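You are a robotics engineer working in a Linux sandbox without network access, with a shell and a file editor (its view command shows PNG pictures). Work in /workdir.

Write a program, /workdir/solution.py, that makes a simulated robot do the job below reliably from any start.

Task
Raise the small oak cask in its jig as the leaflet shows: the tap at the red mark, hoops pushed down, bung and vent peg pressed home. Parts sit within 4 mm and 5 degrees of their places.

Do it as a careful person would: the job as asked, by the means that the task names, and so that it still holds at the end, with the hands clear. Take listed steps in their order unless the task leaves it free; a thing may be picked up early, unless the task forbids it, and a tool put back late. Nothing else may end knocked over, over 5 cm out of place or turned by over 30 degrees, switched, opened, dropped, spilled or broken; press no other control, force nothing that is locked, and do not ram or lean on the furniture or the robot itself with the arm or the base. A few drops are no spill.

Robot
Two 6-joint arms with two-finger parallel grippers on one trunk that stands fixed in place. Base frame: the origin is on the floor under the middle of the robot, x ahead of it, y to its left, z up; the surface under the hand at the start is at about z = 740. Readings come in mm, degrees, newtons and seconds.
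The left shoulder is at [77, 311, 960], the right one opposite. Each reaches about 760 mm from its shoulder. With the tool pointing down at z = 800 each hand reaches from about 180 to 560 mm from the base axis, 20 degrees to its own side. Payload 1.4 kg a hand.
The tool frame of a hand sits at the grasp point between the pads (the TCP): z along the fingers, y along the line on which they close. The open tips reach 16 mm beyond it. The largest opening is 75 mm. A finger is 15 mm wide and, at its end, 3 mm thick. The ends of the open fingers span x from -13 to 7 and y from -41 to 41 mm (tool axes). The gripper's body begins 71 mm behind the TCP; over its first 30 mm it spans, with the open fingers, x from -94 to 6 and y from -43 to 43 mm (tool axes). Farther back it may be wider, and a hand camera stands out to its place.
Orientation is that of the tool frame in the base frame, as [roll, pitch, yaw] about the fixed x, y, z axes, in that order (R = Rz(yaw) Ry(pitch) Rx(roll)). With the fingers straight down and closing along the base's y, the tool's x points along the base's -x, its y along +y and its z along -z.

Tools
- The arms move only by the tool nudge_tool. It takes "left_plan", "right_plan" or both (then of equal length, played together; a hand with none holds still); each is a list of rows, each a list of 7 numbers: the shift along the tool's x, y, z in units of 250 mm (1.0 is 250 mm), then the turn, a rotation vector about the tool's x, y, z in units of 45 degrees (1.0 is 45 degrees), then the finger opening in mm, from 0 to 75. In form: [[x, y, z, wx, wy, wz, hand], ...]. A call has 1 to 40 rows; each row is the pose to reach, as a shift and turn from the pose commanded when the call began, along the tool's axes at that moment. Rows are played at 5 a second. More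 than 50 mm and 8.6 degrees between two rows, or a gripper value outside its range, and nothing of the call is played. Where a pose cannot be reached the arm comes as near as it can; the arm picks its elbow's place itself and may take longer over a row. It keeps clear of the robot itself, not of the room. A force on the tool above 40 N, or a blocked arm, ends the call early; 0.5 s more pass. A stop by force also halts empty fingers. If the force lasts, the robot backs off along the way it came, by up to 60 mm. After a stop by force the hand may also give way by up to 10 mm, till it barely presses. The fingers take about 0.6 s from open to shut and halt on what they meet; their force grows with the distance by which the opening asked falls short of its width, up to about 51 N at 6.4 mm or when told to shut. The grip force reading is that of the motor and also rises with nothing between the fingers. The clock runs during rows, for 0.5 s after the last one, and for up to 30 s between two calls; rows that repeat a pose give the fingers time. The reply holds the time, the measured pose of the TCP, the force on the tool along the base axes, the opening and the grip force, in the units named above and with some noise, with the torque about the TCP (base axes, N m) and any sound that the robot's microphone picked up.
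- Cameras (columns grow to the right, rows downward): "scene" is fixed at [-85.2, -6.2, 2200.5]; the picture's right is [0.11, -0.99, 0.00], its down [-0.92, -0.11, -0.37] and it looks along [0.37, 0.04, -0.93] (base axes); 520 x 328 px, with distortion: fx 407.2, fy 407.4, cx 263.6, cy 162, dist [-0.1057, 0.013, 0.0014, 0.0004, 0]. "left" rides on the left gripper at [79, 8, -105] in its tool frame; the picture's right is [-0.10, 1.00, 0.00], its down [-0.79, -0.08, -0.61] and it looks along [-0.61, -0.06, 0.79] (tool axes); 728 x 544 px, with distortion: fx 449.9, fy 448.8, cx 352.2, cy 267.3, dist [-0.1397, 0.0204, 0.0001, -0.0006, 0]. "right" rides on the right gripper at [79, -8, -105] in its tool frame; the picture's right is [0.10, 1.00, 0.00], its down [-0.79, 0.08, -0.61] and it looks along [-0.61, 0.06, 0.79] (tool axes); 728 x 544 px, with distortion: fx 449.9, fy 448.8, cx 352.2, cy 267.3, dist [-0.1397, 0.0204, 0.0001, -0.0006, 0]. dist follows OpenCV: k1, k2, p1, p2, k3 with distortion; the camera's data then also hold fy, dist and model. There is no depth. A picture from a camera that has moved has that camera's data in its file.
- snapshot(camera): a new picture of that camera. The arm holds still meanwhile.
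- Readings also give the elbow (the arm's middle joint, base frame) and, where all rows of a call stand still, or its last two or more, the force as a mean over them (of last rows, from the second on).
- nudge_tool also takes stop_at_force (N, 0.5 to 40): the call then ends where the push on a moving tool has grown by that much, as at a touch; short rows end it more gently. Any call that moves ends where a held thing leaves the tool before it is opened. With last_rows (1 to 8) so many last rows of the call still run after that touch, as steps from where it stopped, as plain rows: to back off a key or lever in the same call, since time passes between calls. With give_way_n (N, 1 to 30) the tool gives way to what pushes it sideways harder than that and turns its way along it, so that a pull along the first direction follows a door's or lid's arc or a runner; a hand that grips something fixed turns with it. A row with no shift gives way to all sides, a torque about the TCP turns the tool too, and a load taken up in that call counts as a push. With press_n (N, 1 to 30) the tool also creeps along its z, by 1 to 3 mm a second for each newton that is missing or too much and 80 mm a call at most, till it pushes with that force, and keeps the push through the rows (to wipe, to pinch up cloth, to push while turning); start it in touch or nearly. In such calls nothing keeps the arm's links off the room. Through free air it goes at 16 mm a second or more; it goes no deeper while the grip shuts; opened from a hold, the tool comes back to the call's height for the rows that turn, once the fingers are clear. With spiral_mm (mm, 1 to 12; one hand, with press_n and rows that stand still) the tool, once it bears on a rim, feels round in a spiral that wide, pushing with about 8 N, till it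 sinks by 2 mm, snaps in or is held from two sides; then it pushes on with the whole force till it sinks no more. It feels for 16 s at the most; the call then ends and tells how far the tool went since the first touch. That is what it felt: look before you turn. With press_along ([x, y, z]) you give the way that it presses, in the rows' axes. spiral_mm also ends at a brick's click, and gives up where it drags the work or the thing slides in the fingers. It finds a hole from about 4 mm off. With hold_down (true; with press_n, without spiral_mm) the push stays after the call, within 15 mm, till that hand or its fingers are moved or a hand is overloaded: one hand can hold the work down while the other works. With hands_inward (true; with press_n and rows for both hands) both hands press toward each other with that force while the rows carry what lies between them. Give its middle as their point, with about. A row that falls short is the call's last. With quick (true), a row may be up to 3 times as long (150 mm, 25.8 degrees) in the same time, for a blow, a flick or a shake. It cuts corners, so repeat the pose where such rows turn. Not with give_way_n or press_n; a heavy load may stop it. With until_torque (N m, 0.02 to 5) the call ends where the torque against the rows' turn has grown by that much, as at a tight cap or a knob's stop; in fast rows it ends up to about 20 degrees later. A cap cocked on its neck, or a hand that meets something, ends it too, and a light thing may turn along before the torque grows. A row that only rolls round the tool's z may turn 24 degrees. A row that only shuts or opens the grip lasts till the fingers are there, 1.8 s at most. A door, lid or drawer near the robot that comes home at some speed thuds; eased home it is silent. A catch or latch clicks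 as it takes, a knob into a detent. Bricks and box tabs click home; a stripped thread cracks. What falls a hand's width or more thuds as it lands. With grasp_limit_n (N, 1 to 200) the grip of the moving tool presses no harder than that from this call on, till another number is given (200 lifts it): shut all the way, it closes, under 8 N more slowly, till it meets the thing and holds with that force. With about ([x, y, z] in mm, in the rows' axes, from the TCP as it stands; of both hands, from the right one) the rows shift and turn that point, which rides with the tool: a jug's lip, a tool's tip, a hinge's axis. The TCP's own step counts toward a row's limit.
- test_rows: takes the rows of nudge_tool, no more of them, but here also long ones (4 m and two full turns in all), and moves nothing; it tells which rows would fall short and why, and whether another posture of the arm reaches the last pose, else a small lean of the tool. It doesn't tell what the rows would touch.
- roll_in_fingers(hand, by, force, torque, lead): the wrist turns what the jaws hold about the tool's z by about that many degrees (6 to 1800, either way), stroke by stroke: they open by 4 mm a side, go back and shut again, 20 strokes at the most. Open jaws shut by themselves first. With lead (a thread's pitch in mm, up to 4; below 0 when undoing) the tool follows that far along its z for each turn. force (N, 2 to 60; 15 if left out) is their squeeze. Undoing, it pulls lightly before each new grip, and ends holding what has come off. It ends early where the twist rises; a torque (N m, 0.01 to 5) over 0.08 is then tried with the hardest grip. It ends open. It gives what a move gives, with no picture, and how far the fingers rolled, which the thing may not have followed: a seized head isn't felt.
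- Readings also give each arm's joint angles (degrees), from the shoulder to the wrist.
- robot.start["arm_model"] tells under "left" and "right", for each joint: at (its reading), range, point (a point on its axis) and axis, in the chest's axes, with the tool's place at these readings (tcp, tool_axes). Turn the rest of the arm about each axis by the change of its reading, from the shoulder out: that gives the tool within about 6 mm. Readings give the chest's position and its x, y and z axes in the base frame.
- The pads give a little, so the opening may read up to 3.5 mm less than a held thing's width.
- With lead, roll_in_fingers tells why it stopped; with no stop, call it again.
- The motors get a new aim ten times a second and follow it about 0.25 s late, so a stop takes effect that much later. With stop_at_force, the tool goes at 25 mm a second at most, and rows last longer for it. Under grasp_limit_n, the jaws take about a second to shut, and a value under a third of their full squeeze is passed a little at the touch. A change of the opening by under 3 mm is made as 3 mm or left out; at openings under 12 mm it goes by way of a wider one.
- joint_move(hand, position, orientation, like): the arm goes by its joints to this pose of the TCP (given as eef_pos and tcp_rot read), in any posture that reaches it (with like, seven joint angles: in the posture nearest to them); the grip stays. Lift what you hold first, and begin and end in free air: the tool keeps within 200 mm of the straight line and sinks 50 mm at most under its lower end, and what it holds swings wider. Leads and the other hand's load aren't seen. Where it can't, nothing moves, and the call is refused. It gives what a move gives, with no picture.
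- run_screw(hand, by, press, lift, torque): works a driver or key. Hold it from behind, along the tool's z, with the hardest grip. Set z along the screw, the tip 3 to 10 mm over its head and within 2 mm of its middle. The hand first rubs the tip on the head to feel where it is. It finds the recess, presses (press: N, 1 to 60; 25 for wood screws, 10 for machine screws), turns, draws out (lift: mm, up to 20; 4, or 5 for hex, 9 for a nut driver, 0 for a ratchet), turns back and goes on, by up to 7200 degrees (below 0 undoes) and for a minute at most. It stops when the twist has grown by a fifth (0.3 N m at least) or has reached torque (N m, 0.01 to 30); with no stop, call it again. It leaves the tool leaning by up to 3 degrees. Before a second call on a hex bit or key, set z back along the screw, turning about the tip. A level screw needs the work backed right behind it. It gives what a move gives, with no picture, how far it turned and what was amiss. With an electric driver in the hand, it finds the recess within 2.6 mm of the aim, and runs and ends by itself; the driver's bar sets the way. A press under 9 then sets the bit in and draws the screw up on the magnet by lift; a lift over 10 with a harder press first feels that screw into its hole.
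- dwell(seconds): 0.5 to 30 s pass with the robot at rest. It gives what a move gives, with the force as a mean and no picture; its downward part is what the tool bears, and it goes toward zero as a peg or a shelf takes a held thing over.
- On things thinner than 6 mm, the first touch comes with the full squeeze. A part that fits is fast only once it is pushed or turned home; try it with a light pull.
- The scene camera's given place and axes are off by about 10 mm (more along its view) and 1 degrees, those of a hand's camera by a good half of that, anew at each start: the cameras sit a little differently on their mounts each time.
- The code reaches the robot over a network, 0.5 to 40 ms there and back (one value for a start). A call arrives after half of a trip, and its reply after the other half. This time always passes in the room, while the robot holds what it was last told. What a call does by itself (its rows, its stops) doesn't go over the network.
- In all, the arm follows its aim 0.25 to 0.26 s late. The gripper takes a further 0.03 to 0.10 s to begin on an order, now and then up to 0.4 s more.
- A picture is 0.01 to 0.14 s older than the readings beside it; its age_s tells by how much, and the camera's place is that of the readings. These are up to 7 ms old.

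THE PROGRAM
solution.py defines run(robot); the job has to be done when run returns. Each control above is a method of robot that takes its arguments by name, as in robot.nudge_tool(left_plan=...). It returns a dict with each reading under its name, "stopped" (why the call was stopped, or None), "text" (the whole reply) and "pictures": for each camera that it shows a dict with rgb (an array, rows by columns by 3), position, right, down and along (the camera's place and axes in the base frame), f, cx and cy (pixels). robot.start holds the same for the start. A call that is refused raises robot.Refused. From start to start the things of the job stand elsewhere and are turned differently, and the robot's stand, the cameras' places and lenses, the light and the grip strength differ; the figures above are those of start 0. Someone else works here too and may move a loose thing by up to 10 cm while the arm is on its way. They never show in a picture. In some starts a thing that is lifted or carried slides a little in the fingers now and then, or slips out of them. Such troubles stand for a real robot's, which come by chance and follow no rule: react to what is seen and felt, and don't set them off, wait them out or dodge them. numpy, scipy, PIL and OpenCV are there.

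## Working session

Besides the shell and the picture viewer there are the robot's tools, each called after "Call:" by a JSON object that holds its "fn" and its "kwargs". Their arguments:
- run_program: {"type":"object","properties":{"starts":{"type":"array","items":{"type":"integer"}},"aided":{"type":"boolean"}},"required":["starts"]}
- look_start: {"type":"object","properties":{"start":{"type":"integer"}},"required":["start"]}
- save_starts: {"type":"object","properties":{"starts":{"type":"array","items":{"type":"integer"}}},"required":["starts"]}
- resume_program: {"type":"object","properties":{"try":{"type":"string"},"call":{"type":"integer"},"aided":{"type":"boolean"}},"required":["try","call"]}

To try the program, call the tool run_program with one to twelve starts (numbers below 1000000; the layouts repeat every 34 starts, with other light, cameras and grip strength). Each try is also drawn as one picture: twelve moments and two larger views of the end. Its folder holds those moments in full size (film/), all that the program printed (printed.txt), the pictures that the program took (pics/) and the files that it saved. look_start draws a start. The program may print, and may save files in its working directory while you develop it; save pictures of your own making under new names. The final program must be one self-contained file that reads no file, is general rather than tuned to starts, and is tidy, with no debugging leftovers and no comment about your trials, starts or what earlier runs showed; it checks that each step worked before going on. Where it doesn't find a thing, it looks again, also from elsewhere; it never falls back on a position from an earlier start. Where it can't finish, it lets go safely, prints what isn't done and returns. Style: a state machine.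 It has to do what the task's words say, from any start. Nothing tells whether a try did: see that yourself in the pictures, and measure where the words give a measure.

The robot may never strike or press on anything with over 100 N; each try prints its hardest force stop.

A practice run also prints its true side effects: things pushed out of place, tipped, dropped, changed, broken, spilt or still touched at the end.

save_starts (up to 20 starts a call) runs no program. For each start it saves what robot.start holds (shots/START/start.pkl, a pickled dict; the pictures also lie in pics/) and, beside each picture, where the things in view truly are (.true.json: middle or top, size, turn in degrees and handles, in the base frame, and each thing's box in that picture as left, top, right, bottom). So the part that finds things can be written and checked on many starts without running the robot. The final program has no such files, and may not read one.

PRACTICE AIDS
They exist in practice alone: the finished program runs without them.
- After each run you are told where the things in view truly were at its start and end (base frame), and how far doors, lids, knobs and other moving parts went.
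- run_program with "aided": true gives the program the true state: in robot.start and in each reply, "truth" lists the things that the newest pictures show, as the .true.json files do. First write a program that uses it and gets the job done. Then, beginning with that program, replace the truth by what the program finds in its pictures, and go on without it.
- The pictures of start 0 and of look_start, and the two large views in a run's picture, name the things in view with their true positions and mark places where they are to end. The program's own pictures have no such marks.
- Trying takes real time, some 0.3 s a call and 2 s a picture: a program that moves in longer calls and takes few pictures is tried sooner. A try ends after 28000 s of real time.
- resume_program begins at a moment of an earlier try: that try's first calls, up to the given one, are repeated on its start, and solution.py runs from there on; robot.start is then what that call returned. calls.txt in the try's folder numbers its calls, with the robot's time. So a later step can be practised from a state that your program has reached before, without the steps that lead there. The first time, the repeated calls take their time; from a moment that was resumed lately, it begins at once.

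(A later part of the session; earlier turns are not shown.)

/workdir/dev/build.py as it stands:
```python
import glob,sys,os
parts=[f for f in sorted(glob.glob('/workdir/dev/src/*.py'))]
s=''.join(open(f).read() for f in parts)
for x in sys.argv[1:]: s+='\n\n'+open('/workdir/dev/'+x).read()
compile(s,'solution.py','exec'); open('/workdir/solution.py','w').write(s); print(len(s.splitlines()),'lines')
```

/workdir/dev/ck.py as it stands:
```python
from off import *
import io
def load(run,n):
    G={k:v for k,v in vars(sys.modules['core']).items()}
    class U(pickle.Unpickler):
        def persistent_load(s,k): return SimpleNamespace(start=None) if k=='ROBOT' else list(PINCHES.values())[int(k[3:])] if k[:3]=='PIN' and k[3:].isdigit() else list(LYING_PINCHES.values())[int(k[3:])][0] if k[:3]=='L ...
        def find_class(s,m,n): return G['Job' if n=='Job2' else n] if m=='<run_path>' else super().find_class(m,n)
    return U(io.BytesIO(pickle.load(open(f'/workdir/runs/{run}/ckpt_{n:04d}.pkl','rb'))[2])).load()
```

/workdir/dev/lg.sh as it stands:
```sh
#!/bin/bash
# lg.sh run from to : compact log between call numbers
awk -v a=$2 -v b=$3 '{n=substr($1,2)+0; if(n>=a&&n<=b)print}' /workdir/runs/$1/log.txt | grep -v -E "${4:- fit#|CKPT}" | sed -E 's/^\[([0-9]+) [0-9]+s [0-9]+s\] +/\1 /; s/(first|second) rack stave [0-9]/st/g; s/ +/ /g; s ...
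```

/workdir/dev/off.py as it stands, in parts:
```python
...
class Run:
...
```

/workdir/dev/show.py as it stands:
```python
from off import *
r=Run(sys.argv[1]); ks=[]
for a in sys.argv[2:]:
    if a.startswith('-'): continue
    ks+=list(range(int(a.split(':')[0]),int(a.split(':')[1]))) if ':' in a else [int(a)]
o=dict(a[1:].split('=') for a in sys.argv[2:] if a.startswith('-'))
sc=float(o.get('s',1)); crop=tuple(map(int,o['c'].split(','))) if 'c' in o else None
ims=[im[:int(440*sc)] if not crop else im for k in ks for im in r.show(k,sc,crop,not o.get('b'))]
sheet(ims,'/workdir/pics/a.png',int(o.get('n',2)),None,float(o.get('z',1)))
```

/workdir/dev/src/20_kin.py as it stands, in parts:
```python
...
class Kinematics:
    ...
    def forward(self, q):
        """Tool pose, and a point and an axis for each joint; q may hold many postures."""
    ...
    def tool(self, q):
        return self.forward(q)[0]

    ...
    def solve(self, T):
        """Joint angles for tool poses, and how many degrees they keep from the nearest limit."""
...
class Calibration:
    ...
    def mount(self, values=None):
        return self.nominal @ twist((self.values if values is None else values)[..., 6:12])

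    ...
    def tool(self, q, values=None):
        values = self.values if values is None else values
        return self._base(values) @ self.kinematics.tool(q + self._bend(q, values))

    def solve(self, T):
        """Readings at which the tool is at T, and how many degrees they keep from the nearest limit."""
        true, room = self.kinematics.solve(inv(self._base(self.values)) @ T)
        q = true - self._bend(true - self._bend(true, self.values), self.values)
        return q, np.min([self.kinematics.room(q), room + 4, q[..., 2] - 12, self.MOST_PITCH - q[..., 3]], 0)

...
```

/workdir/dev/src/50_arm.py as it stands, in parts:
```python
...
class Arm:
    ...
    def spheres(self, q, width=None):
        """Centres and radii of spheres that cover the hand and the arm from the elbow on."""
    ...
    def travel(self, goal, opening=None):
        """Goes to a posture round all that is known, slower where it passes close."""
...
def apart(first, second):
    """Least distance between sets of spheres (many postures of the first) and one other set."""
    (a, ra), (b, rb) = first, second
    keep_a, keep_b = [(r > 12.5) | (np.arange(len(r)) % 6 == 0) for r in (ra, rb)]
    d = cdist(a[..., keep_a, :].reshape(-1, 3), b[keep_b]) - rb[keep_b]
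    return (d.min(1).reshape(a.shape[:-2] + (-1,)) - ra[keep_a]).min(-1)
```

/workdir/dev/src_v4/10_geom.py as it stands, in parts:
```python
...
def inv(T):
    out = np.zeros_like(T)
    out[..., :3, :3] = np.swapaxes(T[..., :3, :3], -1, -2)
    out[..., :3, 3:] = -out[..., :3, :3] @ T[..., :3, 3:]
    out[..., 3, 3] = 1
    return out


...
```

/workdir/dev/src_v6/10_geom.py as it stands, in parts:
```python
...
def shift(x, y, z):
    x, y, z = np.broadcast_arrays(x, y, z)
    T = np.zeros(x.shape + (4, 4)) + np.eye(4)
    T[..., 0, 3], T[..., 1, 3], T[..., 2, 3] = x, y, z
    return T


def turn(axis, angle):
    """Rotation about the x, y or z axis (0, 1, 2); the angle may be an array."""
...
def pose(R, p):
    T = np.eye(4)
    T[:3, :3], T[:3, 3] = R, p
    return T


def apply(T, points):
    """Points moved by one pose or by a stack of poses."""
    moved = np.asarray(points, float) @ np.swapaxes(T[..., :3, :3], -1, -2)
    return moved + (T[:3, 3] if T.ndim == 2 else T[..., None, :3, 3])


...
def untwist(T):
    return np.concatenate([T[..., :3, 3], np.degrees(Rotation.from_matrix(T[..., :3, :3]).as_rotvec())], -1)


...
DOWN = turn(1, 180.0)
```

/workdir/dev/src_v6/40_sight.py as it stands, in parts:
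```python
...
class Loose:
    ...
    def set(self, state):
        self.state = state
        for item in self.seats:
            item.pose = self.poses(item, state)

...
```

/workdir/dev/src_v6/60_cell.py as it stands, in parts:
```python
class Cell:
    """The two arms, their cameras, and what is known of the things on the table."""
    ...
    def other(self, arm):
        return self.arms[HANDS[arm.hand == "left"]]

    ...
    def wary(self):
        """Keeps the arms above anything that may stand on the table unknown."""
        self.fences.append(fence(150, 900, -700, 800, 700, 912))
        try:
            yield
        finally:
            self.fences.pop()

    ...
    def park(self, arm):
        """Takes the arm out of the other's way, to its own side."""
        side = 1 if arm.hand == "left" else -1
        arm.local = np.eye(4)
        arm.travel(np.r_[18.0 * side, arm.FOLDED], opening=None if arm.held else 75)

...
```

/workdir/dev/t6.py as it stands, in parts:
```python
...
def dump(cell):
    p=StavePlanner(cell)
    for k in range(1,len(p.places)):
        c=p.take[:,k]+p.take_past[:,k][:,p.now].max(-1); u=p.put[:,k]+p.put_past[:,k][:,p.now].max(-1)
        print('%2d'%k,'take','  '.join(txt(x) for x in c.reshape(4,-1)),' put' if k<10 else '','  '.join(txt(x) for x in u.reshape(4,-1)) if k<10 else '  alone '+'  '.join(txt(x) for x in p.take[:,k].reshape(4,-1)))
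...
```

View /workdir/pics/a.png

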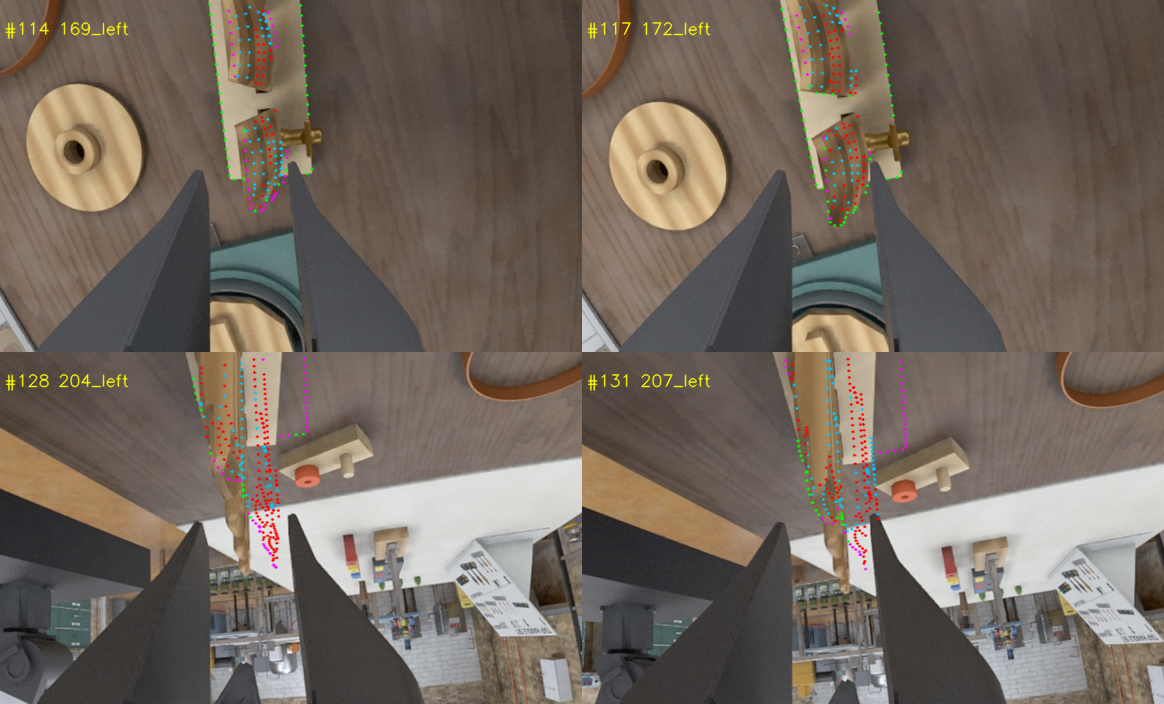

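```bash
cd /workdir/dev; X=" fit#|CKPT|DONE|leans"; ./lg.sh 048_start47 503 680 "$X" 120 | grep -v -E "STATE|recognise"; echo; ./lg.sh 048_start34 579 625 "$X" 120; echo;  ./lg.sh 048_start41 643 730 "$X" 120 | grep -v STATE
```

```text
506 locate copper hoop 0.97/0.83/69
509 locate copper hoop 0.97/0.76/73
511 reached copper hoop right lean 35 skew 0 err [0.1 -0.4 -0.3]
512 shut 1.90
514 picked copper hoop right w 1.90 q [6.4 43.7 79.9 20.3 -15.6 -21.1]
517 watch from [-174.9 176.4 153.8]
521 locate copper hoop 0.93/0.24/161 [-1.6 2.2 192.7] [-1.5 0.6] 50.20
522 steer [0.8 1.4 -1.6]
526 locate copper hoop 0.94/0.40/159 [-0.3 0.9 176.1] [0. 0.1] 49.90
526 hooking slot 3.8 [7. -8. 0.] [-4. 0. 0.]
527 steer [0.6 0.6 -0.7]
528 steer [-0.3 -0.5 -0.6]
528 work_in 0.30
529 bear [-0. -0. 0.] -> [-3.2 0.8 163.7] [5.5 -5.7] 49.70 w 1.90
530 bear [-0. -0. -0.2] -> [-5.5 0.5 158.4] [2. -1.7] 50.00 w 1.90
531 bear [-0. -0. -0.3] -> [-3.7 6. 159.] [-0.5 -1.7] 50.20 w 1.90
531 work_in -6.04
532 steer [-0.5 0.5 -0.9]
533 steer [-0.2 -0. -3.2]
533 work_in 9.82
537 locate copper hoop 0.95/0.36/159 [0.3 -0.1 175.1] [0. -0.1] 49.90
537 TROUBLE place 1 Trouble('the copper hoop has not gone over the staves')
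540 watch from [-44.9 54.9 238.6]
542 watch from [-63.6 41.1 315.2]
545 watch from [-113.3 179.2 178.7]
549 watch from [-155. 192.7 133.5]
553 locate copper hoop 0.95/0.46/149 [-0.9 -1.7 198.6] [0.1 -0.1] 9.70
554 steer [0.8 0.7 -0.3]
558 locate copper hoop 0.92/0.46/146 [0.7 0.9 177.4] [0.2 0.2] 10.00
558 hooking slot 9.8 [-13. 2. 0.] [1. 0. 0.]
559 steer [0.8 -0.3 3.9]
560 steer [-1.8 0. -1.7]
560 work_in -0.92
561 bear [-0. 0. 0.] -> [3.9 0.4 169.5] [-8. 0.8] 10.20 w 1.90
562 bear [-0. 0. -0.2] -> [4. 0.1 162.7] [-2.8 0.2] 10.00 w 1.90
563 bear [-0. 0. -0.3] -> [1.5 -0.8 147.9] [0.2 0.2] 10.10 w 1.90
563 work_in -17.12
564 bear [0. -0. -0.3] -> [-1.1 3. 146.1] [-1.5 0.8] 10.20 w 1.90
565 bear [0. -0. -0.5] -> [2. 4.1 150.8] [-5.4 2.7] 10.00 w 1.90
565 work_in -14.18
567 locate copper hoop 0.93/0.53/51 [3. 4.9 150.7] [-5.3 2.7] 10.10
568 steer [-0.8 0.2 2.5]
569 steer [1.6 -0.5 2.5]
569 work_in 15.53
573 locate copper hoop 0.92/0.49/149 [0.1 -0.6 180.6] [0.5 0.7] 9.90
573 TROUBLE place 2 Trouble('the copper hoop has not gone over the staves')
575 watch from [-45.1 55. 237.6]
577 watch from [-64. 41.1 314.2]
580 watch from [-113.8 179.8 178.5]
584 watch from [-154.6 191.8 134.3]
588 locate copper hoop 0.97/0.41/145 [-0.3 1.1 197.3] [-0.1 -0.7] 9.80
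589 steer [-0.3 0.8 1.8]
593 locate copper hoop 0.92/0.44/145 [-0.1 0.8 179.3] [-0. 0.] 10.20
593 hooking slot 0.8 [-12. -6. 0.] [1. 1. 0.]
594 steer [-0.4 0.5 -1.8]
595 steer [0.5 0.5 1.5]
595 work_in 2.59
596 bear [-0. -0. 0.] -> [1.2 -0.8 165.] [-7. -3.6] 9.90 w 1.90
597 bear [-0. -0. -0.2] -> [1.5 -0.2 157.] [-2.1 -0.9] 10.10 w 1.90
598 bear [-0. -0. -0.3] -> [1.9 1. 149.6] [0. -0.] 10.00 w 1.90
598 work_in -15.43
599 bear [0. -0. -0.3] -> [-1.1 3.3 147.5] [-2.2 0.7] 9.70 w 1.90
600 bear [0. -0. -0.5] -> [3.8 5.6 151.3] [-5.8 2.5] 9.70 w 1.90
600 work_in -13.74
602 locate copper hoop 0.92/0.54/57 [4.6 5.9 153.4] [-6. 2.4] 9.80
603 steer [1.6 0.8 0.6]
604 steer [-0.2 0.1 -0.4]
604 work_in 12.61
608 locate copper hoop 0.97/0.45/151 [-1. -0.1 175.9] [0.3 0.3] 9.70
608 TROUBLE place 3 Trouble('the copper hoop has not gone over the staves')
615 laid down [600. -330. 748.] ('copper hoop', array([8., 5., 0.]), -161.0, 0)
629 watch from [-110.2 -112.1 156.1]
632 watch from [-137.4 97.8 128.8]
638 locate copper hoop 0.98/0.47/81
641 locate copper hoop 0.95/0.50/82
644 reached copper hoop right lean 50 skew 0 err [0.6 -0.9 0.6]
645 shut 1.60
647 picked copper hoop right w 1.60 q [-15.3 45.4 85.6 -1.7 -21.2 -19.1]
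649 watch from [-165.9 64.7 160.4]
653 locate copper hoop 0.95/0.58/173 [-0.2 -2.1 191.4] [0.5 -0.5] 60.30
655 steer [-0.3 -2.2 -1.6]
659 locate copper hoop 0.95/0.59/181 [1.9 -1.3 176.7] [0.3 -0.] 59.90
659 hooking slot 0.8 [-12. -6. 0.] [1. 1. 0.]
660 steer [-1.1 0.1 -1.9]
661 steer [0.2 -0.3 0.6]
661 work_in 1.68
662 bear [-0. 0. 0.] -> [3.1 1.2 167.2] [-7.2 -4.] 60.30 w 1.60
663 bear [-0. 0. -0.2] -> [2.6 2.2 162.1] [-2.6 -1.3] 60.00 w 1.60
664 bear [-0. 0. -0.3] -> [1.1 0.5 148.8] [0. 0.3] 60.00 w 1.60
664 work_in -16.16
665 bear [-0. 0. -0.3] -> [1.1 -2.6 143.7] [1.6 -0.5] 60.10 w 1.60
666 bear [-0. 0. -0.5] -> [1.2 -1.9 140.3] [5.1 -2.2] 60.00 w 1.60
666 work_in -24.73
668 locate copper hoop 0.87/0.43/52 [1.5 -0.9 140.8] [5.1 -2.4] 59.90
673 watch from [45.1 -269. 87.7]
675 heights [107.3 107.3 107.3 107.3 106.8] ('copper hoop', array([4., 1., 0.]), -102.0, 0)
679 locate second iron hoop 0.92/0.86/67

579 STATE fetch copper hoop right pinch lean 45 from None slot None
582 locate copper hoop 0.95/0.68/58
585 locate copper hoop 0.93/0.52/59
586 reached copper hoop right lean 45 skew 0 err [0.1 0.1 0.4]
587 shut 1.30
589 picked copper hoop right w 1.30 q [3.9 58.5 57.2 21.5 -18.1 -15.3]
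592 watch from [-129.4 311. 163.7]
596 locate copper hoop 0.92/0.49/143 [0.2 -1.8 192.] [0.6 0.1] -10.10
597 steer [0.8 -1.1 -1.3]
601 locate copper hoop 0.92/0.37/136 [0.9 -0.8 176.1] [0. 0.4] -10.10
601 hooking slot 1.8 [-8. -15. 0.] [3. 2. 0.]
602 steer [0.5 1.9 0.4]
603 steer [0.3 0.4 0.3]
603 work_in 1.32
604 bear [-0. -0. 0.] -> [3.7 2.9 164.6] [-3.6 -7.1] -10.30 w 1.30
605 bear [-0. -0. -0.2] -> [2.9 2.1 157.7] [-1. -2.] -10.00 w 1.30
606 bear [-0. -0. -0.3] -> [1.9 3. 150.4] [0.1 0.2] -9.70 w 1.30
606 work_in -14.62
607 bear [0. -0. -0.3] -> [-1.1 2. 145.1] [-0.6 1.7] -9.90 w 1.30
608 bear [0. -0. -0.5] -> [-1.5 1.8 141.8] [-2.3 5.3] -9.90 w 1.30
608 work_in -23.23
610 locate copper hoop 0.86/0.00/35 [-0.9 2. 142.3] [-1.7 5.5] -9.80
616 watch from [-0.7 -239.3 68.6]
618 heights [107.3 107.3 106.8 169.8 107.3] ('copper hoop', array([-3., 3., 0.]), -121.0, 0)
619 STATE fetch second iron hoop left pinch lean 30 from None slot None
622 locate second iron hoop 0.96/0.76/79
625 locate second iron hoop 0.96/0.67/85

646 locate copper hoop 0.97/0.81/68
649 locate copper hoop 0.97/0.69/75
650 reached copper hoop right lean 40 skew 0 err [0.1 -0.2 1.]
651 shut 1.90
653 picked copper hoop right w 1.90 q [-5.5 57. 56.6 33.1 -19.3 -26.2]
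655 watch from [-122.2 171. 100.6]
659 locate copper hoop 0.95/0.29/157 [1.4 2. 191.6] [-0.9 0.8] 40.00
661 steer [0.2 1.9 -1.6]
665 locate copper hoop 0.98/0.28/158 [-0.9 1.6 176.2] [0. 0.4] 40.10
665 hooking slot 3.8 [16. -16. 0.] [-4. 1. 0.]
666 steer [-0.2 -0.3 0.7]
667 steer [0. -0.1 -0.8]
667 work_in 0.15
668 bear [0. -0. 0.] -> [-3.4 2.2 162.9] [5.5 -5.5] 39.90 w 1.90
669 bear [0. -0. -0.2] -> [-2. 4. 166.] [1.2 -2.5] 40.00 w 1.90
670 bear [0. -0. -0.3] -> [0.1 7. 155.7] [-1.1 -1.1] 40.00 w 1.90
670 work_in -9.26
671 bear [0. -0. -0.3] -> [1.4 7.4 157.1] [-3.1 -1.] 40.50 w 1.90
672 bear [0. -0. -0.5] -> [5.8 11.4 161.8] [-7.9 -1.1] 40.30 w 1.90
672 work_in -3.21
674 locate copper hoop 0.92/0.52/79 [5.2 9.9 163.9] [-6.4 3.3] 40.00
676 steer [-0.6 -2.6 1.1]
677 steer [-0.7 1.5 -3.4]
677 work_in 9.61
681 locate copper hoop 0.96/0.56/164 [-1.5 -0.1 174.4] [0.5 2.] 40.10
681 TROUBLE place 2 Trouble('the copper hoop has not gone over the staves')
684 watch from [-118.3 119.8 200.]
687 watch from [-27.2 14.4 259.1]
692 watch from [-115.7 304.7 165.5]
696 locate copper hoop 0.96/0.49/155 [3.2 2.1 197.6] [-0.2 -0.1] -9.40
698 steer [-0.4 1.2 -3.8]
702 locate copper hoop 0.93/0.50/155 [-1.3 2.5 172.3] [0.4 0.1] -10.10
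702 hooking slot 9.8 [-12. 1. 0.] [2. -4. 0.]
703 steer [-1.1 -1. -3.1]
705 steer [-1.7 1.5 -1.4]
705 work_in -0.65
706 bear [-0. -0. 0.] -> [3.1 -3.5 167.2] [-7.9 1.] -10.10 w 1.90
707 bear [-0. -0. -0.2] -> [3.7 -3.7 157.7] [-2.2 0.4] -9.90 w 1.90
708 bear [-0. -0. -0.3] -> [3.3 -5.7 151.6] [0. 0.1] -10.40 w 1.90
708 work_in -13.39
709 bear [0. -0. -0.3] -> [-0.9 3.6 144.4] [-0.7 1.6] -9.90 w 1.90
710 bear [0. -0. -0.5] -> [-0. 1.9 138.3] [-2.6 5.5] -10.10 w 1.90
710 work_in -26.72
712 locate copper hoop 0.90/0.00/37 [-1. 1.5 137.5] [-2.6 5.5] -10.10
717 watch from [-86.2 -235.2 165.3]
719 heights [107.3 107.3 107.3 107.3 107.3] ('copper hoop', array([-1., 7., 0.]), -74.0, 0)
723 locate second iron hoop 0.97/0.62/66
726 locate second iron hoop 0.96/0.47/73
729 reached second iron hoop left lean 40 skew 0 err [0.8 -1.2 1.6]
730 shut 2.20
```

```bash
cd /workdir/dev; ./lg.sh 048_start47 676 707 " fit#|CKPT|DONE|leans" 260; ./lg.sh 048_start41 1117 1128 " fit#|CKPT|DONE|leans" 260; cat src/82_fetch.py; cat src/20_kin.py | sed -n 1,75p; grep -h "would meet" ../runs/*/log.txt ../runs/*/printed.txt 2>/dev/null | wc -l
```

```text
676 STATE fetch second iron hoop left pinch lean 10 from None slot None
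679 locate second iron hoop 0.92/0.86/67
682 locate second iron hoop 0.94/0.85/69
683 reached second iron hoop left lean 10 skew 0 err [-0.7 -0.3 0.2]
684 shut 2.50
686 picked second iron hoop left w 2.50 q [12.2 56.2 53.8 66.5 -11.1 101.7]
688 REPLY nudge_tool None ['right hand out of reach, approached as far as the arm can: row 10 (row 10: the arm would meet the other arm; short by 8.0 mm and 4.0 degrees)']
688 TROUBLE place 1 Trouble('the right arm was kept from its pose')
688 STATE recover
689 watch from [78.4 -205.3 87.7]
693 locate second iron hoop 0.70/0.52/126 [-1.8 -6.2 194.9] [-0.9 0.7] -51.10
694 REPLY nudge_tool None ['left hand out of reach, approached as far as the arm can: row 1 (row 1: the arm would meet the other arm; short by 13.0 mm and 3.0 degrees)']
695 REPLY nudge_tool None ['left hand out of reach, approached as far as the arm can: row 1 (row 1: the arm would meet the other arm; short by 17.0 mm and 3.0 degrees)']
695 steer [3.6 -5.4 16.9]
699 locate second iron hoop 0.68/0.45/119 [-3.6 -8.3 195.1] [-0.5 0.8] -51.30
700 REPLY nudge_tool None ['left hand out of reach, approached as far as the arm can: row 1 (row 1: the arm would meet the other arm; short by 14.0 mm and 4.0 degrees)']
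700 TROUBLE place 2 Trouble('the left arm was kept from its pose')
700 STATE recover
701 REPLY nudge_tool None ['left hand out of reach, approached as far as the arm can: row 1 (row 1: the arm would meet the other arm; short by 5.0 mm and 2.0 degrees)']
701 TROUBLE place 3 Trouble('the left arm was kept from its pose')
701 STATE recover
707 laid down [510. 420. 750.] ('iron hoop', array([13., 1., 0.]), -87.0, 0)
707 STATE search
1117 shut 12.50
1117 TROUBLE press 3 Trouble('the peg has left its hole under the push')
1117 STATE recover
1125 REPLY nudge_tool None ["right hand out of reach, approached as far as the arm can: row 4 (row 4: the arm would meet the robot's body; short by 5.0 mm and 1.0 degrees)"]
1125 laid down [330. 0. 758.2] None
1125 STATE search
1127 REPLY nudge_tool None ["right hand out of reach, approached as far as the arm can: row 1 (row 1: the arm would meet the robot's body; short by 5.0 mm and 1.0 degrees)"]
1127 TROUBLE search 4 Trouble('the right arm was kept from its pose')
1127 STATE recover
1128 STATE search


# ---------------------------------------------------------------- parts that are hard to get at

def clearance(cell, body, poses):
    """How far a body would keep from all other things at each of some poses."""
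    return cell.gaps(apply(poses, body.shape.skin()), 0.0, [body], floor=0)


def square_up(cell, move):
    """Turns the bottom where it lies, by closing the fingers askew on its bar."""
    arm, body = move.arm, move.body
    reach_for(cell, move)
    arm.shut(16, 17.0)
    turned = arm.tool() @ inv(move.hold)
    body.pose = on_table(*turned[:2, 3], heading(turned[:, 0]), body.pose[2, 3] - TABLE)
    arm.set_opening(40)
    arm.slide(raised(arm.tool(), 30))
    if not locate(cell, [cell.look(arm)], [], body, [6, 6, 1, 0.3, 0.3, 6]):
        raise Trouble("the bottom has not turned as meant")


def shove(cell, body):
    """Pushes a part over the table toward an arm and into open space: a hoop from inside, anything else from behind."""
    arm = cell.nearest(body.centre())
    ways = np.concatenate([ring(length, 0, 36) for length in (45, 80)])
    gaps = np.array([clearance(cell, body, shift(*(share * ways).T) @ body.pose) for share in np.linspace(0, 1, 5)])
    far, aside = norm((body.centre() + ways - arm.kinematics.base)[:, :2]), np.abs(body.centre() + ways)[:, 1]
    costs = np.maximum(np.abs(far - 360), 40) + np.maximum(aside, 430) + 0.1 * norm(ways) - np.minimum(gaps[-1], 50) / 3
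    free = np.flatnonzero(gaps.min(0) > np.minimum(gaps[0] - 1, 4))
    for way in ways[free[np.argsort(costs[free])]]:
        behind = ((body.centre() - apply(body.pose, body.shape.corners)) @ unit(way)).max()
        start, slack = (behind - 45, 35) if body.shape in (IRON, COPPER) else (-behind - 15, 10)
        spot = np.r_[body.centre()[:2], TABLE + 6] + start * unit(way)
        if poke(cell, body, spot, [0 * way, way + slack * unit(way)], -3 * UP, 13):
            body.pose = raised(body.pose, way)
            return
    raise Trouble(f"the fingertips cannot get at the {body.name}")


def offer(cell, move):
    """Has the other arm, which holds the stave, present it to the move's arm."""
    giver = cell.other(move.arm)
    sight_held(cell, giver, [giver], [], 2.5)
    taking = strain(move.arm, MEETINGS @ move.grasp, move.pinch.lift)
    for hold in (inv(giver.grip), move.lifting.hold):
        posture = meeting(move.arm, move.body, strain(giver, MEETINGS @ hold, 0), taking)
        if posture is not None:
            return go(cell, giver, posture)
    raise Trouble(f"the {move.body.name} cannot be handed over as it is held")


def free_spots(cell, body, attitudes):
    """Poses in which a body would rest on the table in one of some attitudes, as far from all else as can be."""
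    centred = [pose(T[:3, :3], -T[:3, :3] @ body.shape.middle) for T in attitudes]
    laid = np.array([raised(T, -apply(T, body.shape.corners)[:, 2].min()) for T in centred])
    spots = (on_table(*grid(range(330, 641, 30), range(-330, 511, 30), range(0, 360, 30)))[:, None] @ laid).reshape(-1, 4, 4)
    gaps = clearance(cell, body, spots)
    return spots[gaps > min(45, 0.8 * gaps.max())]


def lay_down(cell, move, spots):
    """Puts the held part down on the best of some spots."""
    arm = move.arm
    spot = bring(cell, move, spots)
    arm.ease(spot @ inv(arm.grip), force=-UP, point=apply(arm.grip, move.body.shape.middle))
    let_go(arm, move.pinch)
    move.body.pose = spot


def plan_shift(cell, move):
    """A move that lays a part where another move can take it; None if there is none."""
    spots = free_spots(cell, move.body, [move.body.pose])
    costs = rate(move.arm, spots @ move.grasp, move.pinch.opening, move.pinch.lift, [move.body])
    spots = spots[np.argsort(costs)[:min(150, np.isfinite(costs).sum())]]
    shifting = plan_move(cell, move.body, spots) if len(spots) else None
    if not ready(shifting):
        return None
    shifting.spots = spots
    return shifting


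def set_aside(cell, move):
    """Lays the held part on a free spot of the table, so that it cannot fall over if that can be done."""
    body = move.body
    with suppress(Trouble):
        return lay_down(cell, move, free_spots(cell, body, [resting(body.shape, *way) for way in FALLEN.get(body.shape, [(0, 0)])]))
    lay_down(cell, move, free_spots(cell, body, [body.pose]))


# ---------------------------------------------------------------- arm models

class Kinematics:
    """One arm as its readings see it. Joints: base, shoulder, elbow, wrist pitch, wrist yaw, roll."""

    def __init__(self, start, hand):
        model = start["arm_model"][hand]
        real = [0, 1, 3, 4, 5, 6]
        point = np.array(model["point"])[real] + start["chest position"]
        axis = unit(np.array(model["axis"])[real])
        tool = pose(np.array(model["tool_axes"]).T, np.add(model["tcp"], start["chest position"]))
        wrist = point[5] + axis[5] * ((point[4] - point[5]) @ axis[5])
        self.base = np.r_[point[0, :2], point[1, 2]]
        self.offset = norm(point[1] - self.base)
        self.links = norm(np.diff([point[1], point[2], point[3], wrist], axis=0))
        self.wrist = apply(inv(tool), wrist)
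        self.limits = np.array([[-170.0, 170.0]] * 6)
        q = self.solve(tool)[0]
        sense = np.sign((self.forward(q)[2] * axis).sum(1))[:, None]
        travel = np.array(model["range"])[real] - np.array(model["at"])[real, None]
        self.limits = np.sort(q[:, None] + sense * travel, axis=1)

    def forward(self, q):
        """Tool pose, and a point and an axis for each joint; q may hold many postures."""
        q = np.asarray(q, float)
        T = shift(*self.base) @ turn(2, q[..., 0])
        frames = [T]
        for k, step in enumerate([(self.offset, 0, 0), (0, 0, self.links[0]), (0, 0, self.links[1])]):
            T = T @ shift(*step) @ turn(1, q[..., k + 1])
            frames.append(T)
        T = T @ shift(0, 0, self.links[2]) @ turn(0, q[..., 4])
        frames += [T, T]
        points = np.stack([F[..., :3, 3] for F in frames], -2)
        axes = np.stack([F[..., :3, k] for F, k in zip(frames, (2, 1, 1, 1, 0, 2))], -2)
        return T @ turn(2, q[..., 5]) @ shift(*-self.wrist), points, axes

    def tool(self, q):
        return self.forward(q)[0]

    def jacobian(self, q):
        """Tool velocity (mm) and turn (rad) for one radian of each joint."""
        T, points, axes = self.forward(q)
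        return np.r_[np.cross(axes, T[:3, 3] - points).T, axes.T]

    def solve(self, T):
        """Joint angles for tool poses, and how many degrees they keep from the nearest limit."""
        d = T[..., :3, :3] @ self.wrist + T[..., :3, 3] - self.base
        base = heading(d)
        R = turn(2, -base) @ T
        pitch = np.degrees(np.arctan2(R[..., 0, 2], R[..., 2, 2])) % 360
        yaw = -np.degrees(np.arcsin(np.clip(R[..., 1, 2], -1, 1)))
        roll = np.degrees(np.arctan2(R[..., 1, 0], R[..., 1, 1]))
        upper, fore, hand = self.links
        out = norm(d[..., :2]) - self.offset - hand * np.sin(np.radians(pitch))
        up = d[..., 2] - hand * np.cos(np.radians(pitch))
        cosine = (out ** 2 + up ** 2 - upper ** 2 - fore ** 2) / (2 * upper * fore)
        elbow = np.arccos(np.clip(cosine, -1, 1))
        shoulder = np.arctan2(out, up) - np.arctan2(fore * np.sin(elbow), upper + fore * np.cos(elbow))
        shoulder, elbow = np.degrees(shoulder), np.degrees(elbow)
        q = np.stack([base, shoulder, elbow, pitch - shoulder - elbow, yaw, roll], -1)
        room = np.minimum(self.room(q), np.where(cosine < 1, elbow - 12, -12 - 100 * (cosine - 1)))
        return q, room

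    def room(self, q):
        return np.minimum(q - self.limits[:, 0], self.limits[:, 1] - q).min(-1)


def nominal_mount(hand):
    """The hand camera's place in the tool frame as it is meant to be."""
    side = 1 if hand == "left" else -1
    axes = np.c_[[-0.0975 * side, 0.9952, 0], [-0.7873, -0.0771 * side, -0.6122], [-0.6093, -0.0597 * side, 0.7907]]
    return pose(Rotation.from_matrix(axes).as_matrix(), [79.2, 7.8 * side, -105.0])

30
```

```bash
cd /workdir/dev; grep -H "would meet" ../runs/*/log.txt ../runs/*/printed.txt 2>/dev/null | sed -E 's/.*runs\///; s/out of reach, approached as far as the arm can//; s/REPLY nudge_tool None//' | cut -c1-170; cat > t37.py <<'E'
from ck import *
r=Run('048_start47'); job=load('048_start47',676); cell=job.cell
for f in r.fits:
    if f['call'] in (693,699) and f['by']=='locate':
        for meta,at,hand,sc in f['views']:
            cam=pose(np.c_[meta['right'],meta['down'],meta['along']],meta['position'])
            print(f['call'],hand,at[:3,3])
            arm=cell.arms[hand]; arm.q=arm.calibration.solve(at@inv(arm.calibration.mount()))[0]; print(arm.q)
        L,R=cell.arms['left'],cell.arms['right']; L.width=L.opening=2.5; R.width=R.opening=75; L.local=R.local=np.eye(4)
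        a,b=L.spheres(L.q),R.spheres(R.q); d=cdist(a[0],b[0])-a[1][:,None]-b[1]; i,j=np.unravel_index(d.argmin(),d.shape)
        print(d.min(),apply(inv(L.tool()),a[0][i]),a[1][i],apply(inv(R.tool()),b[0][j]),b[1][j],apart(L.spheres(L.q[None]),b))
E
python t37.py; python show.py 048_start47 $(grep -E "^\[693 .*fit#.*locate" ../runs/048_start47/log.txt | head -1 | sed -E 's/.*fit#([0-9]+).*/\1/') -n=2 -s=0.9
```

```text
044_start4/log.txt:[331 819s 14s]  ["left hand : row 22 (row 22: the arm would meet the robot's body; short by 7.0 mm and 2.0 degrees)"]
044_start4/log.txt:[338 842s 24s]  ["left hand : row 39 (row 39: the arm would meet the robot's body; short by 3.0 mm and 3.0 degrees)"]
044_start4/log.txt:[339 848s 24s]  ["left hand : row 27 (row 27: the arm would meet the robot's body; short by 3.0 mm and 4.0 degrees)"]
044_start4/log.txt:[340 849s 24s]  ["left hand : row 5 (row 5: the arm would meet the robot's body; short by 4.0 mm and 3.0 degrees)"]
044_start4/log.txt:[343 853s 24s]  ["left hand : row 12 (row 12: the arm would meet the robot's body; short by 6.0 mm and 2.0 degrees)"]
044_start4/log.txt:[344 854s 24s]  ["left hand : row 1 (row 1: the arm would meet the robot's body; short by 4.0 mm and 3.0 degrees)"]
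044_start4/log.txt:[345 855s 24s]  ["left hand : row 1 (row 1: the arm would meet the robot's body; short by 17.0 mm and 4.0 degrees)"]
044_start4/log.txt:[346 856s 24s]  ["left hand : row 1 (row 1: the arm would meet the robot's body; short by 11.0 mm and 7.0 degrees)"]
044_start4/log.txt:[347 856s 24s]  ["left hand : row 1 (row 1: the arm would meet the robot's body; short by 10.0 mm and 3.0 degrees)"]
044_start4/log.txt:[348 857s 24s]  ["left hand : row 1 (row 1: the arm would meet the robot's body; short by 7.0 mm and 2.0 degrees)"]
044_start4/log.txt:[349 858s 24s]  ["left hand : row 1 (row 1: the arm would meet the robot's body; short by 11.0 mm and 3.0 degrees)"]
044_start4/log.txt:[350 859s 24s]  ["left hand : row 1 (row 1: the arm would meet the robot's body; short by 6.0 mm and 2.0 degrees)"]
044_start4/log.txt:[351 859s 24s]  ["left hand : row 1 (row 1: the arm would meet the robot's body; short by 8.0 mm and 7.0 degrees)"]
044_start4/log.txt:[353 862s 24s]  ["left hand : row 1 (row 1: the arm would meet the robot's body; short by 5.0 mm and 7.0 degrees)"]
044_start4/log.txt:[355 866s 24s]  ["left hand : row 4 (row 4: the arm would meet the robot's body; short by 19.0 mm and 3.0 degrees)"]
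044_start4/log.txt:[360 878s 24s]  ["left hand : row 2 (row 2: the arm would meet the robot's body; short by 40.0 mm and 5.0 degrees)"]
044_start4/log.txt:[363 880s 24s]  ["left hand : row 1 (row 1: the arm would meet the robot's body; short by 39.0 mm and 6.0 degrees)"]
044_start4/log.txt:[370 915s 35s]  ["left hand : row 19 (row 19: the arm would meet the robot's body; short by 3.0 mm and 3.0 degrees)"]
044_start4/log.txt:[373 919s 35s]  ["left hand : row 9 (row 9: the arm would meet the robot's body; short by 13.0 mm and 5.0 degrees)"]
044_start4/log.txt:[390 977s 57s]  ["left hand : row 22 (row 22: the arm would meet the robot's body; short by 3.0 mm and 1.0 degrees)"]
044_start4/log.txt:[397 1000s 68s]  ["left hand : row 6 (row 6: the arm would meet the robot's body; short by 3.0 mm and 1.0 degrees)"]
044_start4/log.txt:[402 1015s 68s]  ["left hand : row 10 (row 10: the arm would meet the robot's body; short by 5.0 mm and 1.0 degrees)"]
044_start4/log.txt:[403 1017s 68s]  ["left hand : row 10 (row 10: the arm would meet the robot's body; short by 9.0 mm and 2.0 degrees)"]
048_start41/log.txt:[1125 2405s 186s]  ["right hand : row 4 (row 4: the arm would meet the robot's body; short by 5.0 mm and 1.0 degrees)"]
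048_start41/log.txt:[1127 2412s 187s]  ["right hand : row 1 (row 1: the arm would meet the robot's body; short by 5.0 mm and 1.0 degrees)"]
048_start47/log.txt:[688 1410s 90s]  ['right hand : row 10 (row 10: the arm would meet the other arm; short by 8.0 mm and 4.0 degrees)']
048_start47/log.txt:[694 1418s 94s]  ['left hand : row 1 (row 1: the arm would meet the other arm; short by 13.0 mm and 3.0 degrees)']
048_start47/log.txt:[695 1419s 94s]  ['left hand : row 1 (row 1: the arm would meet the other arm; short by 17.0 mm and 3.0 degrees)']
048_start47/log.txt:[700 1425s 98s]  ['left hand : row 1 (row 1: the arm would meet the other arm; short by 14.0 mm and 4.0 degrees)']
048_start47/log.txt:[701 1426s 98s]  ['left hand : row 1 (row 1: the arm would meet the other arm; short by 5.0 mm and 2.0 degrees)']
693 right [ 564.99 -116.12  998.78]
[ 25.68  32.92  60.08  56.84 -42.92 -99.91]
693 left [ 487.92  165.09 1070.71]
[-32.69  26.83  64.83  84.7   -9.7  106.93]
56.81496712272347 [-83.  32. -75.] 16.0 [-83.  32. -75.] 16.0 [56.81]
693 right [ 564.99 -116.12  998.78]
[ 25.68  32.92  60.08  56.84 -42.92 -99.91]
693 left [ 487.92  165.09 1070.71]
[-32.69  26.83  64.83  84.7   -9.7  106.93]
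56.81496712272347 [-83.  32. -75.] 16.0 [-83.  32. -75.] 16.0 [56.81]
699 right [ 564.43 -115.27  999.57]
[ 25.84  32.79  60.19  56.73 -42.69 -99.85]
699 left [ 488.63  160.99 1072.52]
[-33.25  28.11  62.81  86.57 -10.69 106.3 ]
53.04323060353653 [-83.  32. -75.] 16.0 [-83.  32. -75.] 16.0 [53.04]
699 right [ 564.43 -115.27  999.57]
[ 25.84  32.79  60.19  56.73 -42.69 -99.85]
699 left [ 488.63  160.99 1072.52]
[-33.25  28.11  62.81  86.57 -10.69 106.3 ]
53.04323060353653 [-83.  32. -75.] 16.0 [-83.  32. -75.] 16.0 [53.04]
```

View /workdir/pics/a.png

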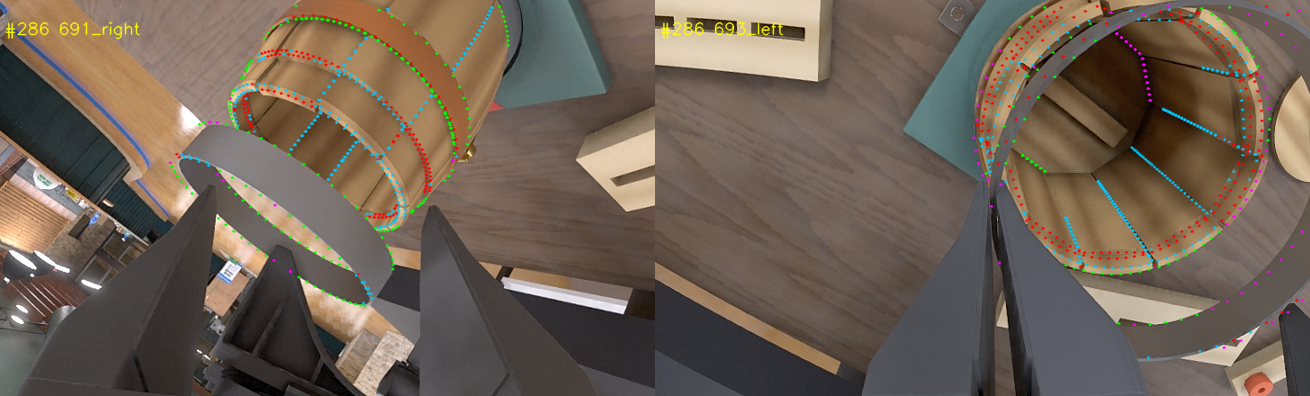

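```bash
cd /workdir/dev; cat > t37.py <<'E'
from ck import *
import glob
for run in ['047_start0','047_start5','048_start34','048_start41','048_start47','048_start55']:
    r=Run(run); n=sorted(glob.glob(r.dir+'/ckpt_*'))[1]; cell=load(run,int(n[-8:-4])).cell; out=[]
    for f in r.fits:
        if f['by']=='locate' and len({v[2] for v in f['views']})==2:
            for meta,at,hand,sc in f['views']:
                arm=cell.arms[hand]; arm.q=arm.calibration.solve(at@inv(arm.calibration.mount()))[0]; arm.local=np.eye(4); arm.width=arm.opening=75 if hand==f['views'][0][2] else 8
            L,R=cell.arms['left'],cell.arms['right']
            a,b=L.spheres(L.q),R.spheres(R.q); d=cdist(a[0],b[0])-a[1][:,None]-b[1]; i,j=np.unravel_index(d.argmin(),d.shape)
            out.append((round(d.min()),f['call'],tuple(apply(inv(L.tool()),a[0][i]).round().astype(int).tolist()),tuple(apply(inv(R.tool()),b[0][j]).round().astype(int).tolist())))
    out=sorted(set(out)); print(run,len(out),np.percentile([o[0] for o in out],[10,25,50])); [print('  ',o) for o in out[:4]]
r=Run('048_start41'); cell=load('048_start41',874).cell
for e in r.log:
    if e[0]=='ease' and 1118<e[1]<1128:
        arm=cell.arms[e[2]]; arm.local=np.eye(4); p,rad=arm.spheres(e[5],12); k=np.argsort(p[:,0]-rad)[:3]; print(e[1],e[5],arm.tool(e[5])[:3,3],p[k].round(),rad[k],arm.kinematics.forward(e[5])[1].round())
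r=Run('044_start4')
for e in r.log:
    if e[0]=='ease' and e[1] in (343,345,348,353,355):
        arm=cell.arms[e[2]]; arm.local=np.eye(4); p,rad=arm.spheres(e[5],12); k=np.argsort(p[:,0]-rad)[:2]; print(e[1],e[5],arm.tool(e[5])[:3,3],p[k].round().tolist(),rad[k],arm.kinematics.forward(e[5])[1].round()[2:5].tolist())
E
python t37.py
```

```text
047_start0 35 [28. 33. 49.]
   (27, 793, (-3, -39, 15), (-5, 32, -75))
   (28, 733, (1, -39, 15), (-5, 32, -75))
   (28, 745, (1, -39, 15), (-5, 32, -75))
   (28, 756, (-3, -39, 15), (-5, 32, -75))
047_start5 39 [45.4 48.5 55. ]
   (31, 807, (-68, -16, -58), (-3, -39, 15))
   (40, 802, (-49, -14, -45), (-3, -39, 15))
   (43, 844, (-83, -32, -75), (-34, -45, -31))
   (43, 859, (-83, -32, -75), (-34, -45, -31))
048_start34 23 [24.  33.5 55. ]
   (22, 712, (6, -39, 15), (-5, 32, -75))
   (23, 755, (6, -39, 15), (-5, 32, -75))
   (24, 727, (6, -39, 15), (-5, 32, -75))
   (24, 748, (1, -39, 15), (-5, 32, -75))
048_start41 50 [35.8  44.25 53.  ]
   (26, 665, (6, -39, 15), (-49, -14, -45))
   (30, 234, (6, -39, 10), (-5, 32, -75))
   (30, 659, (6, -39, 15), (-29, -9, -19))
   (32, 681, (6, -39, 15), (-49, -14, -45))
048_start47 34 [31.3  36.75 50.5 ]
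   (28, 802, (-3, -39, 15), (-5, 32, -75))
   (29, 782, (-3, -39, 15), (-5, 32, -75))
   (30, 787, (1, -39, 15), (-5, 32, -75))
   (31, 826, (-3, -39, 15), (-5, 32, -75))
048_start55 19 [62.8 64.5 68. ]
   (61, 537, (6, -5, 15), (6, 39, 15))
   (62, 621, (6, -5, 15), (6, 39, 15))
   (63, 182, (-5, 32, -75), (-83, 32, -75))
   (63, 595, (6, -5, 15), (6, 39, 15))
1121 [ 53.97  29.46 124.8  -17.41  10.81   9.57] [308.68  -8.88 757.8 ] [[ 123. -214. 1113.]
 [ 136. -196. 1152.]
 [ 148. -179. 1190.]] [46. 46. 46.] [[  60. -300.  960.]
 [  72. -284.  960.]
 [ 148. -179. 1190.]
 [ 213.  -90.  963.]
 [ 242.  -49.  909.]
 [ 242.  -49.  909.]]
1122 [ 54.41  29.49 125.68 -19.2   11.03  10.1 ] [306.28  -7.4  758.03] [[ 122. -213. 1113.]
 [ 135. -196. 1152.]
 [ 147. -178. 1190.]] [46. 46. 46.] [[  60. -300.  960.]
 [  72. -284.  960.]
 [ 147. -178. 1190.]
 [ 209.  -92.  961.]
 [ 239.  -50.  908.]
 [ 239.  -50.  908.]]
1124 [ 54.94  27.65 126.43 -15.94  11.51  10.63] [298.02 -14.5  759.41] [[ 119. -217. 1116.]
 [ 130. -200. 1155.]
 [ 142. -183. 1194.]] [46. 46. 46.] [[  60. -300.  960.]
 [  72. -284.  960.]
 [ 142. -183. 1194.]
 [ 205.  -93.  967.]
 [ 234.  -53.  912.]
 [ 234.  -53.  912.]]
343 [-46.45  27.02 115.46  33.63  34.92  -8.  ] [166.12  35.27 791.71] [[129.0, 228.0, 1117.0], [143.0, 213.0, 1156.0]] [46. 46.] [[156.0, 199.0, 1195.0], [262.0, 87.0, 995.0], [266.0, 84.0, 921.0]]
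345 [-45.71  26.88 116.31  33.02  34.99 -10.76] [166.16  37.55 791.55] [[130.0, 229.0, 1117.0], [144.0, 214.0, 1156.0]] [46. 46.] [[157.0, 200.0, 1196.0], [263.0, 92.0, 994.0], [266.0, 89.0, 920.0]]
```

```bash
cd /workdir/dev; cp -r src src_v7; cat > probe.py <<'E'
import pickle as _pk
def run(robot):
    cell=Cell(robot); rng=np.random.default_rng(1); out=[]
    def probe(arm,goal,tag):
        Q=np.linspace(arm.command,goal,41)[1:]
        ways=untwist(inv(arm.kinematics.tool(arm.command))@arm.kinematics.tool(Q))/np.repeat([250,45],3)
        try: r=robot.test_rows(**{arm.hand+'_plan':np.c_[ways,np.full(40,75.)].tolist()}); t=r['text'] if isinstance(r,dict) else str(r)
        except Exception as e: t='REFUSED '+str(e)
        out.append((tag,arm.hand,Q,cell.other(arm).command.copy(),t))
    def sample(arm,lo,hi,n):
        T=shift(*rng.uniform(lo,hi,(4000,3)).T)@turn(2,rng.uniform(-180,180,4000))@turn(1,rng.uniform(0,75,4000))@turn(2,rng.uniform(-180,180,4000))@DOWN
        q,room=arm.kinematics.solve(T); return q[room>4][:n]
    try:
        with cell.wary():
            for arm in cell.arms.values(): cell.park(arm)
            for arm in cell.arms.values():
                for q in sample(arm,(120,-200,760),(330,200,950),70): probe(arm,q,'body')
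            L,R=cell.arms['left'],cell.arms['right']
            for q in sample(L,(450,60,985),(560,150,1010),6):
                try: L.travel(q)
                except Trouble as e: print(e); continue
                c=L.tool()[:3,3]
                for g in sample(R,c+[-60,-120,-20],c+[60,0,120],25): probe(R,g,'arm')
            cell.park(L)
    finally:
        _pk.dump(out,open('probe.pkl','wb')); print(len(out)); print(out[0][-1][:600])
E
python build.py probe.py
```

```text
2739 lines
```

Call:
{"fn": "run_program", "kwargs": {"starts": [0], "aided": true}}

```text
start 0: the program ran to its end; ended at 72 s after 301 calls; force stops 0; side effects: none; picture: runs/049_start0/film.png
truly, at the start (base frame, mm): tap stave middle [304.0, -11.0, 821.0], turned -73.0 degrees; oak stave middle [332.0, -57.0, 821.0], turned -73.0 degrees; oak stave middle [347.0, -106.0, 821.0], turned -73.0 degrees; oak stave middle [361.0, -156.0, 821.0], turned -73.0 degrees; oak stave middle [376.0, -206.0, 821.0], turned -73.0 degrees; oak stave middle [452.0, 502.0, 821.0], turned -110.0 degrees; oak stave middle [434.0, 454.0, 821.0], turned -110.0 degrees; oak stave middle [417.0, 404.0, 821.0], turned -110.0 degrees; oak stave middle [398.0, 356.0, 821.0], turned -110.0 degrees; oak stave middle [379.0, 307.0, 821.0], turned -110.0 degrees; iron hoop middle [601.0, 271.0, 750.0], turned -75.0 degrees; iron hoop middle [625.0, 475.0, 750.0], turned -108.0 degrees; copper hoop middle [702.0, -276.0, 748.0], turned -114.0 degrees; cask bottom middle [641.0, 84.0, 751.0], turned -83.0 degrees; cask head middle [581.0, -72.0, 750.0], turned -94.0 degrees; rubber bung middle [505.0, -397.0, 761.0], turned -121.0 degrees
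truly, at the end (base frame, mm): tap stave middle [304.0, -11.0, 821.0], turned -73.0 degrees; oak stave middle [332.0, -57.0, 821.0], turned -73.0 degrees; oak stave middle [347.0, -106.0, 821.0], turned -73.0 degrees; oak stave middle [361.0, -156.0, 821.0], turned -73.0 degrees; oak stave middle [376.0, -206.0, 821.0], turned -73.0 degrees; oak stave middle [452.0, 502.0, 821.0], turned -110.0 degrees; oak stave middle [434.0, 454.0, 821.0], turned -110.0 degrees; oak stave middle [417.0, 404.0, 821.0], turned -110.0 degrees; oak stave middle [398.0, 356.0, 821.0], turned -110.0 degrees; oak stave middle [379.0, 307.0, 821.0], turned -110.0 degrees; iron hoop middle [601.0, 271.0, 750.0], turned -75.0 degrees; iron hoop middle [625.0, 475.0, 750.0], turned -108.0 degrees; copper hoop middle [702.0, -276.0, 748.0], turned -114.0 degrees; cask bottom middle [641.0, 84.0, 751.0], turned -83.0 degrees; cask head middle [581.0, -72.0, 750.0], turned -94.0 degrees; rubber bung middle [505.0, -397.0, 761.0], turned -121.0 degrees
290
every row is in reach
```

```bash
cd /workdir/dev; python -c "
import pickle,collections,re
D=pickle.load(open('../runs/049_start0/probe.pkl','rb'))
c=collections.Counter((d[0],re.sub(r'[-\d.]+','#',d[4])[:230]) for d in D)
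for k,v in c.most_common(12): print(v,k)
print([d[4] for d in D if 'meet' in d[4]][0]); print([d[4] for d in D if 'other arm' in d[4]][0])
"
```

```text
86 ('arm', 'every row is in reach')
83 ('body', 'every row is in reach')
10 ('arm', 'right hand would fall short: row #, #, #, #, # (row #: the arm would meet the other arm; short by # mm and # degrees; no clear posture reaches the last pose from here; it does with the tool turned by [#, #, #] degrees about the ba')
5 ('body', "right hand would fall short: row #, # (row #: the arm would meet the robot's body; short by # mm and # degrees; no clear posture reaches the last pose from here)")
5 ('arm', 'right hand would fall short: row #, #, #, # (row #: the arm would meet the other arm; short by # mm and # degrees; no clear posture reaches the last pose from here; it does with the tool turned by [#, #, #] degrees about the base ')
4 ('body', "left hand would fall short: row #, #, #, #, # (row #: the arm would meet the robot's body; short by # mm and # degrees; no clear posture reaches the last pose from here)")
4 ('arm', 'right hand would fall short: row #, #, #, #, #, #, #, #, # (row #: the arm would meet the other arm; short by # mm and # degrees; no clear posture reaches the last pose from here)')
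4 ('arm', 'right hand would fall short: row # (row #: the arm would meet the other arm; short by # mm and # degrees; no clear posture reaches the last pose from here; it does with the tool turned by [#, #, #] degrees about the base axes)')
4 ('arm', 'right hand would fall short: row #, #, #, #, #, #, #, #, #, #, # (row #: the arm would meet the other arm; short by # mm and # degrees; no clear posture reaches the last pose from here)')
3 ('body', "left hand would fall short: row #, #, # (row #: the arm would meet the robot's body; short by # mm and # degrees; no clear posture reaches the last pose from here)")
3 ('body', "left hand would fall short: row #, #, #, # (row #: the arm would meet the robot's body; short by # mm and # degrees; no clear posture reaches the last pose from here)")
3 ('body', "right hand would fall short: row #, #, # (row #: the arm would meet the robot's body; short by # mm and # degrees; no clear posture reaches the last pose from here)")
left hand would fall short: row 38, 39, 40 (row 38: the arm would meet the robot's body; short by 8.0 mm and 2.0 degrees; no clear posture reaches the last pose from here)
right hand would fall short: row 32, 33, 34, 35, 36, 37, 38, 39, 40 (row 32: the arm would meet the other arm; short by 17.0 mm and 1.0 degrees; no clear posture reaches the last pose from here)
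```

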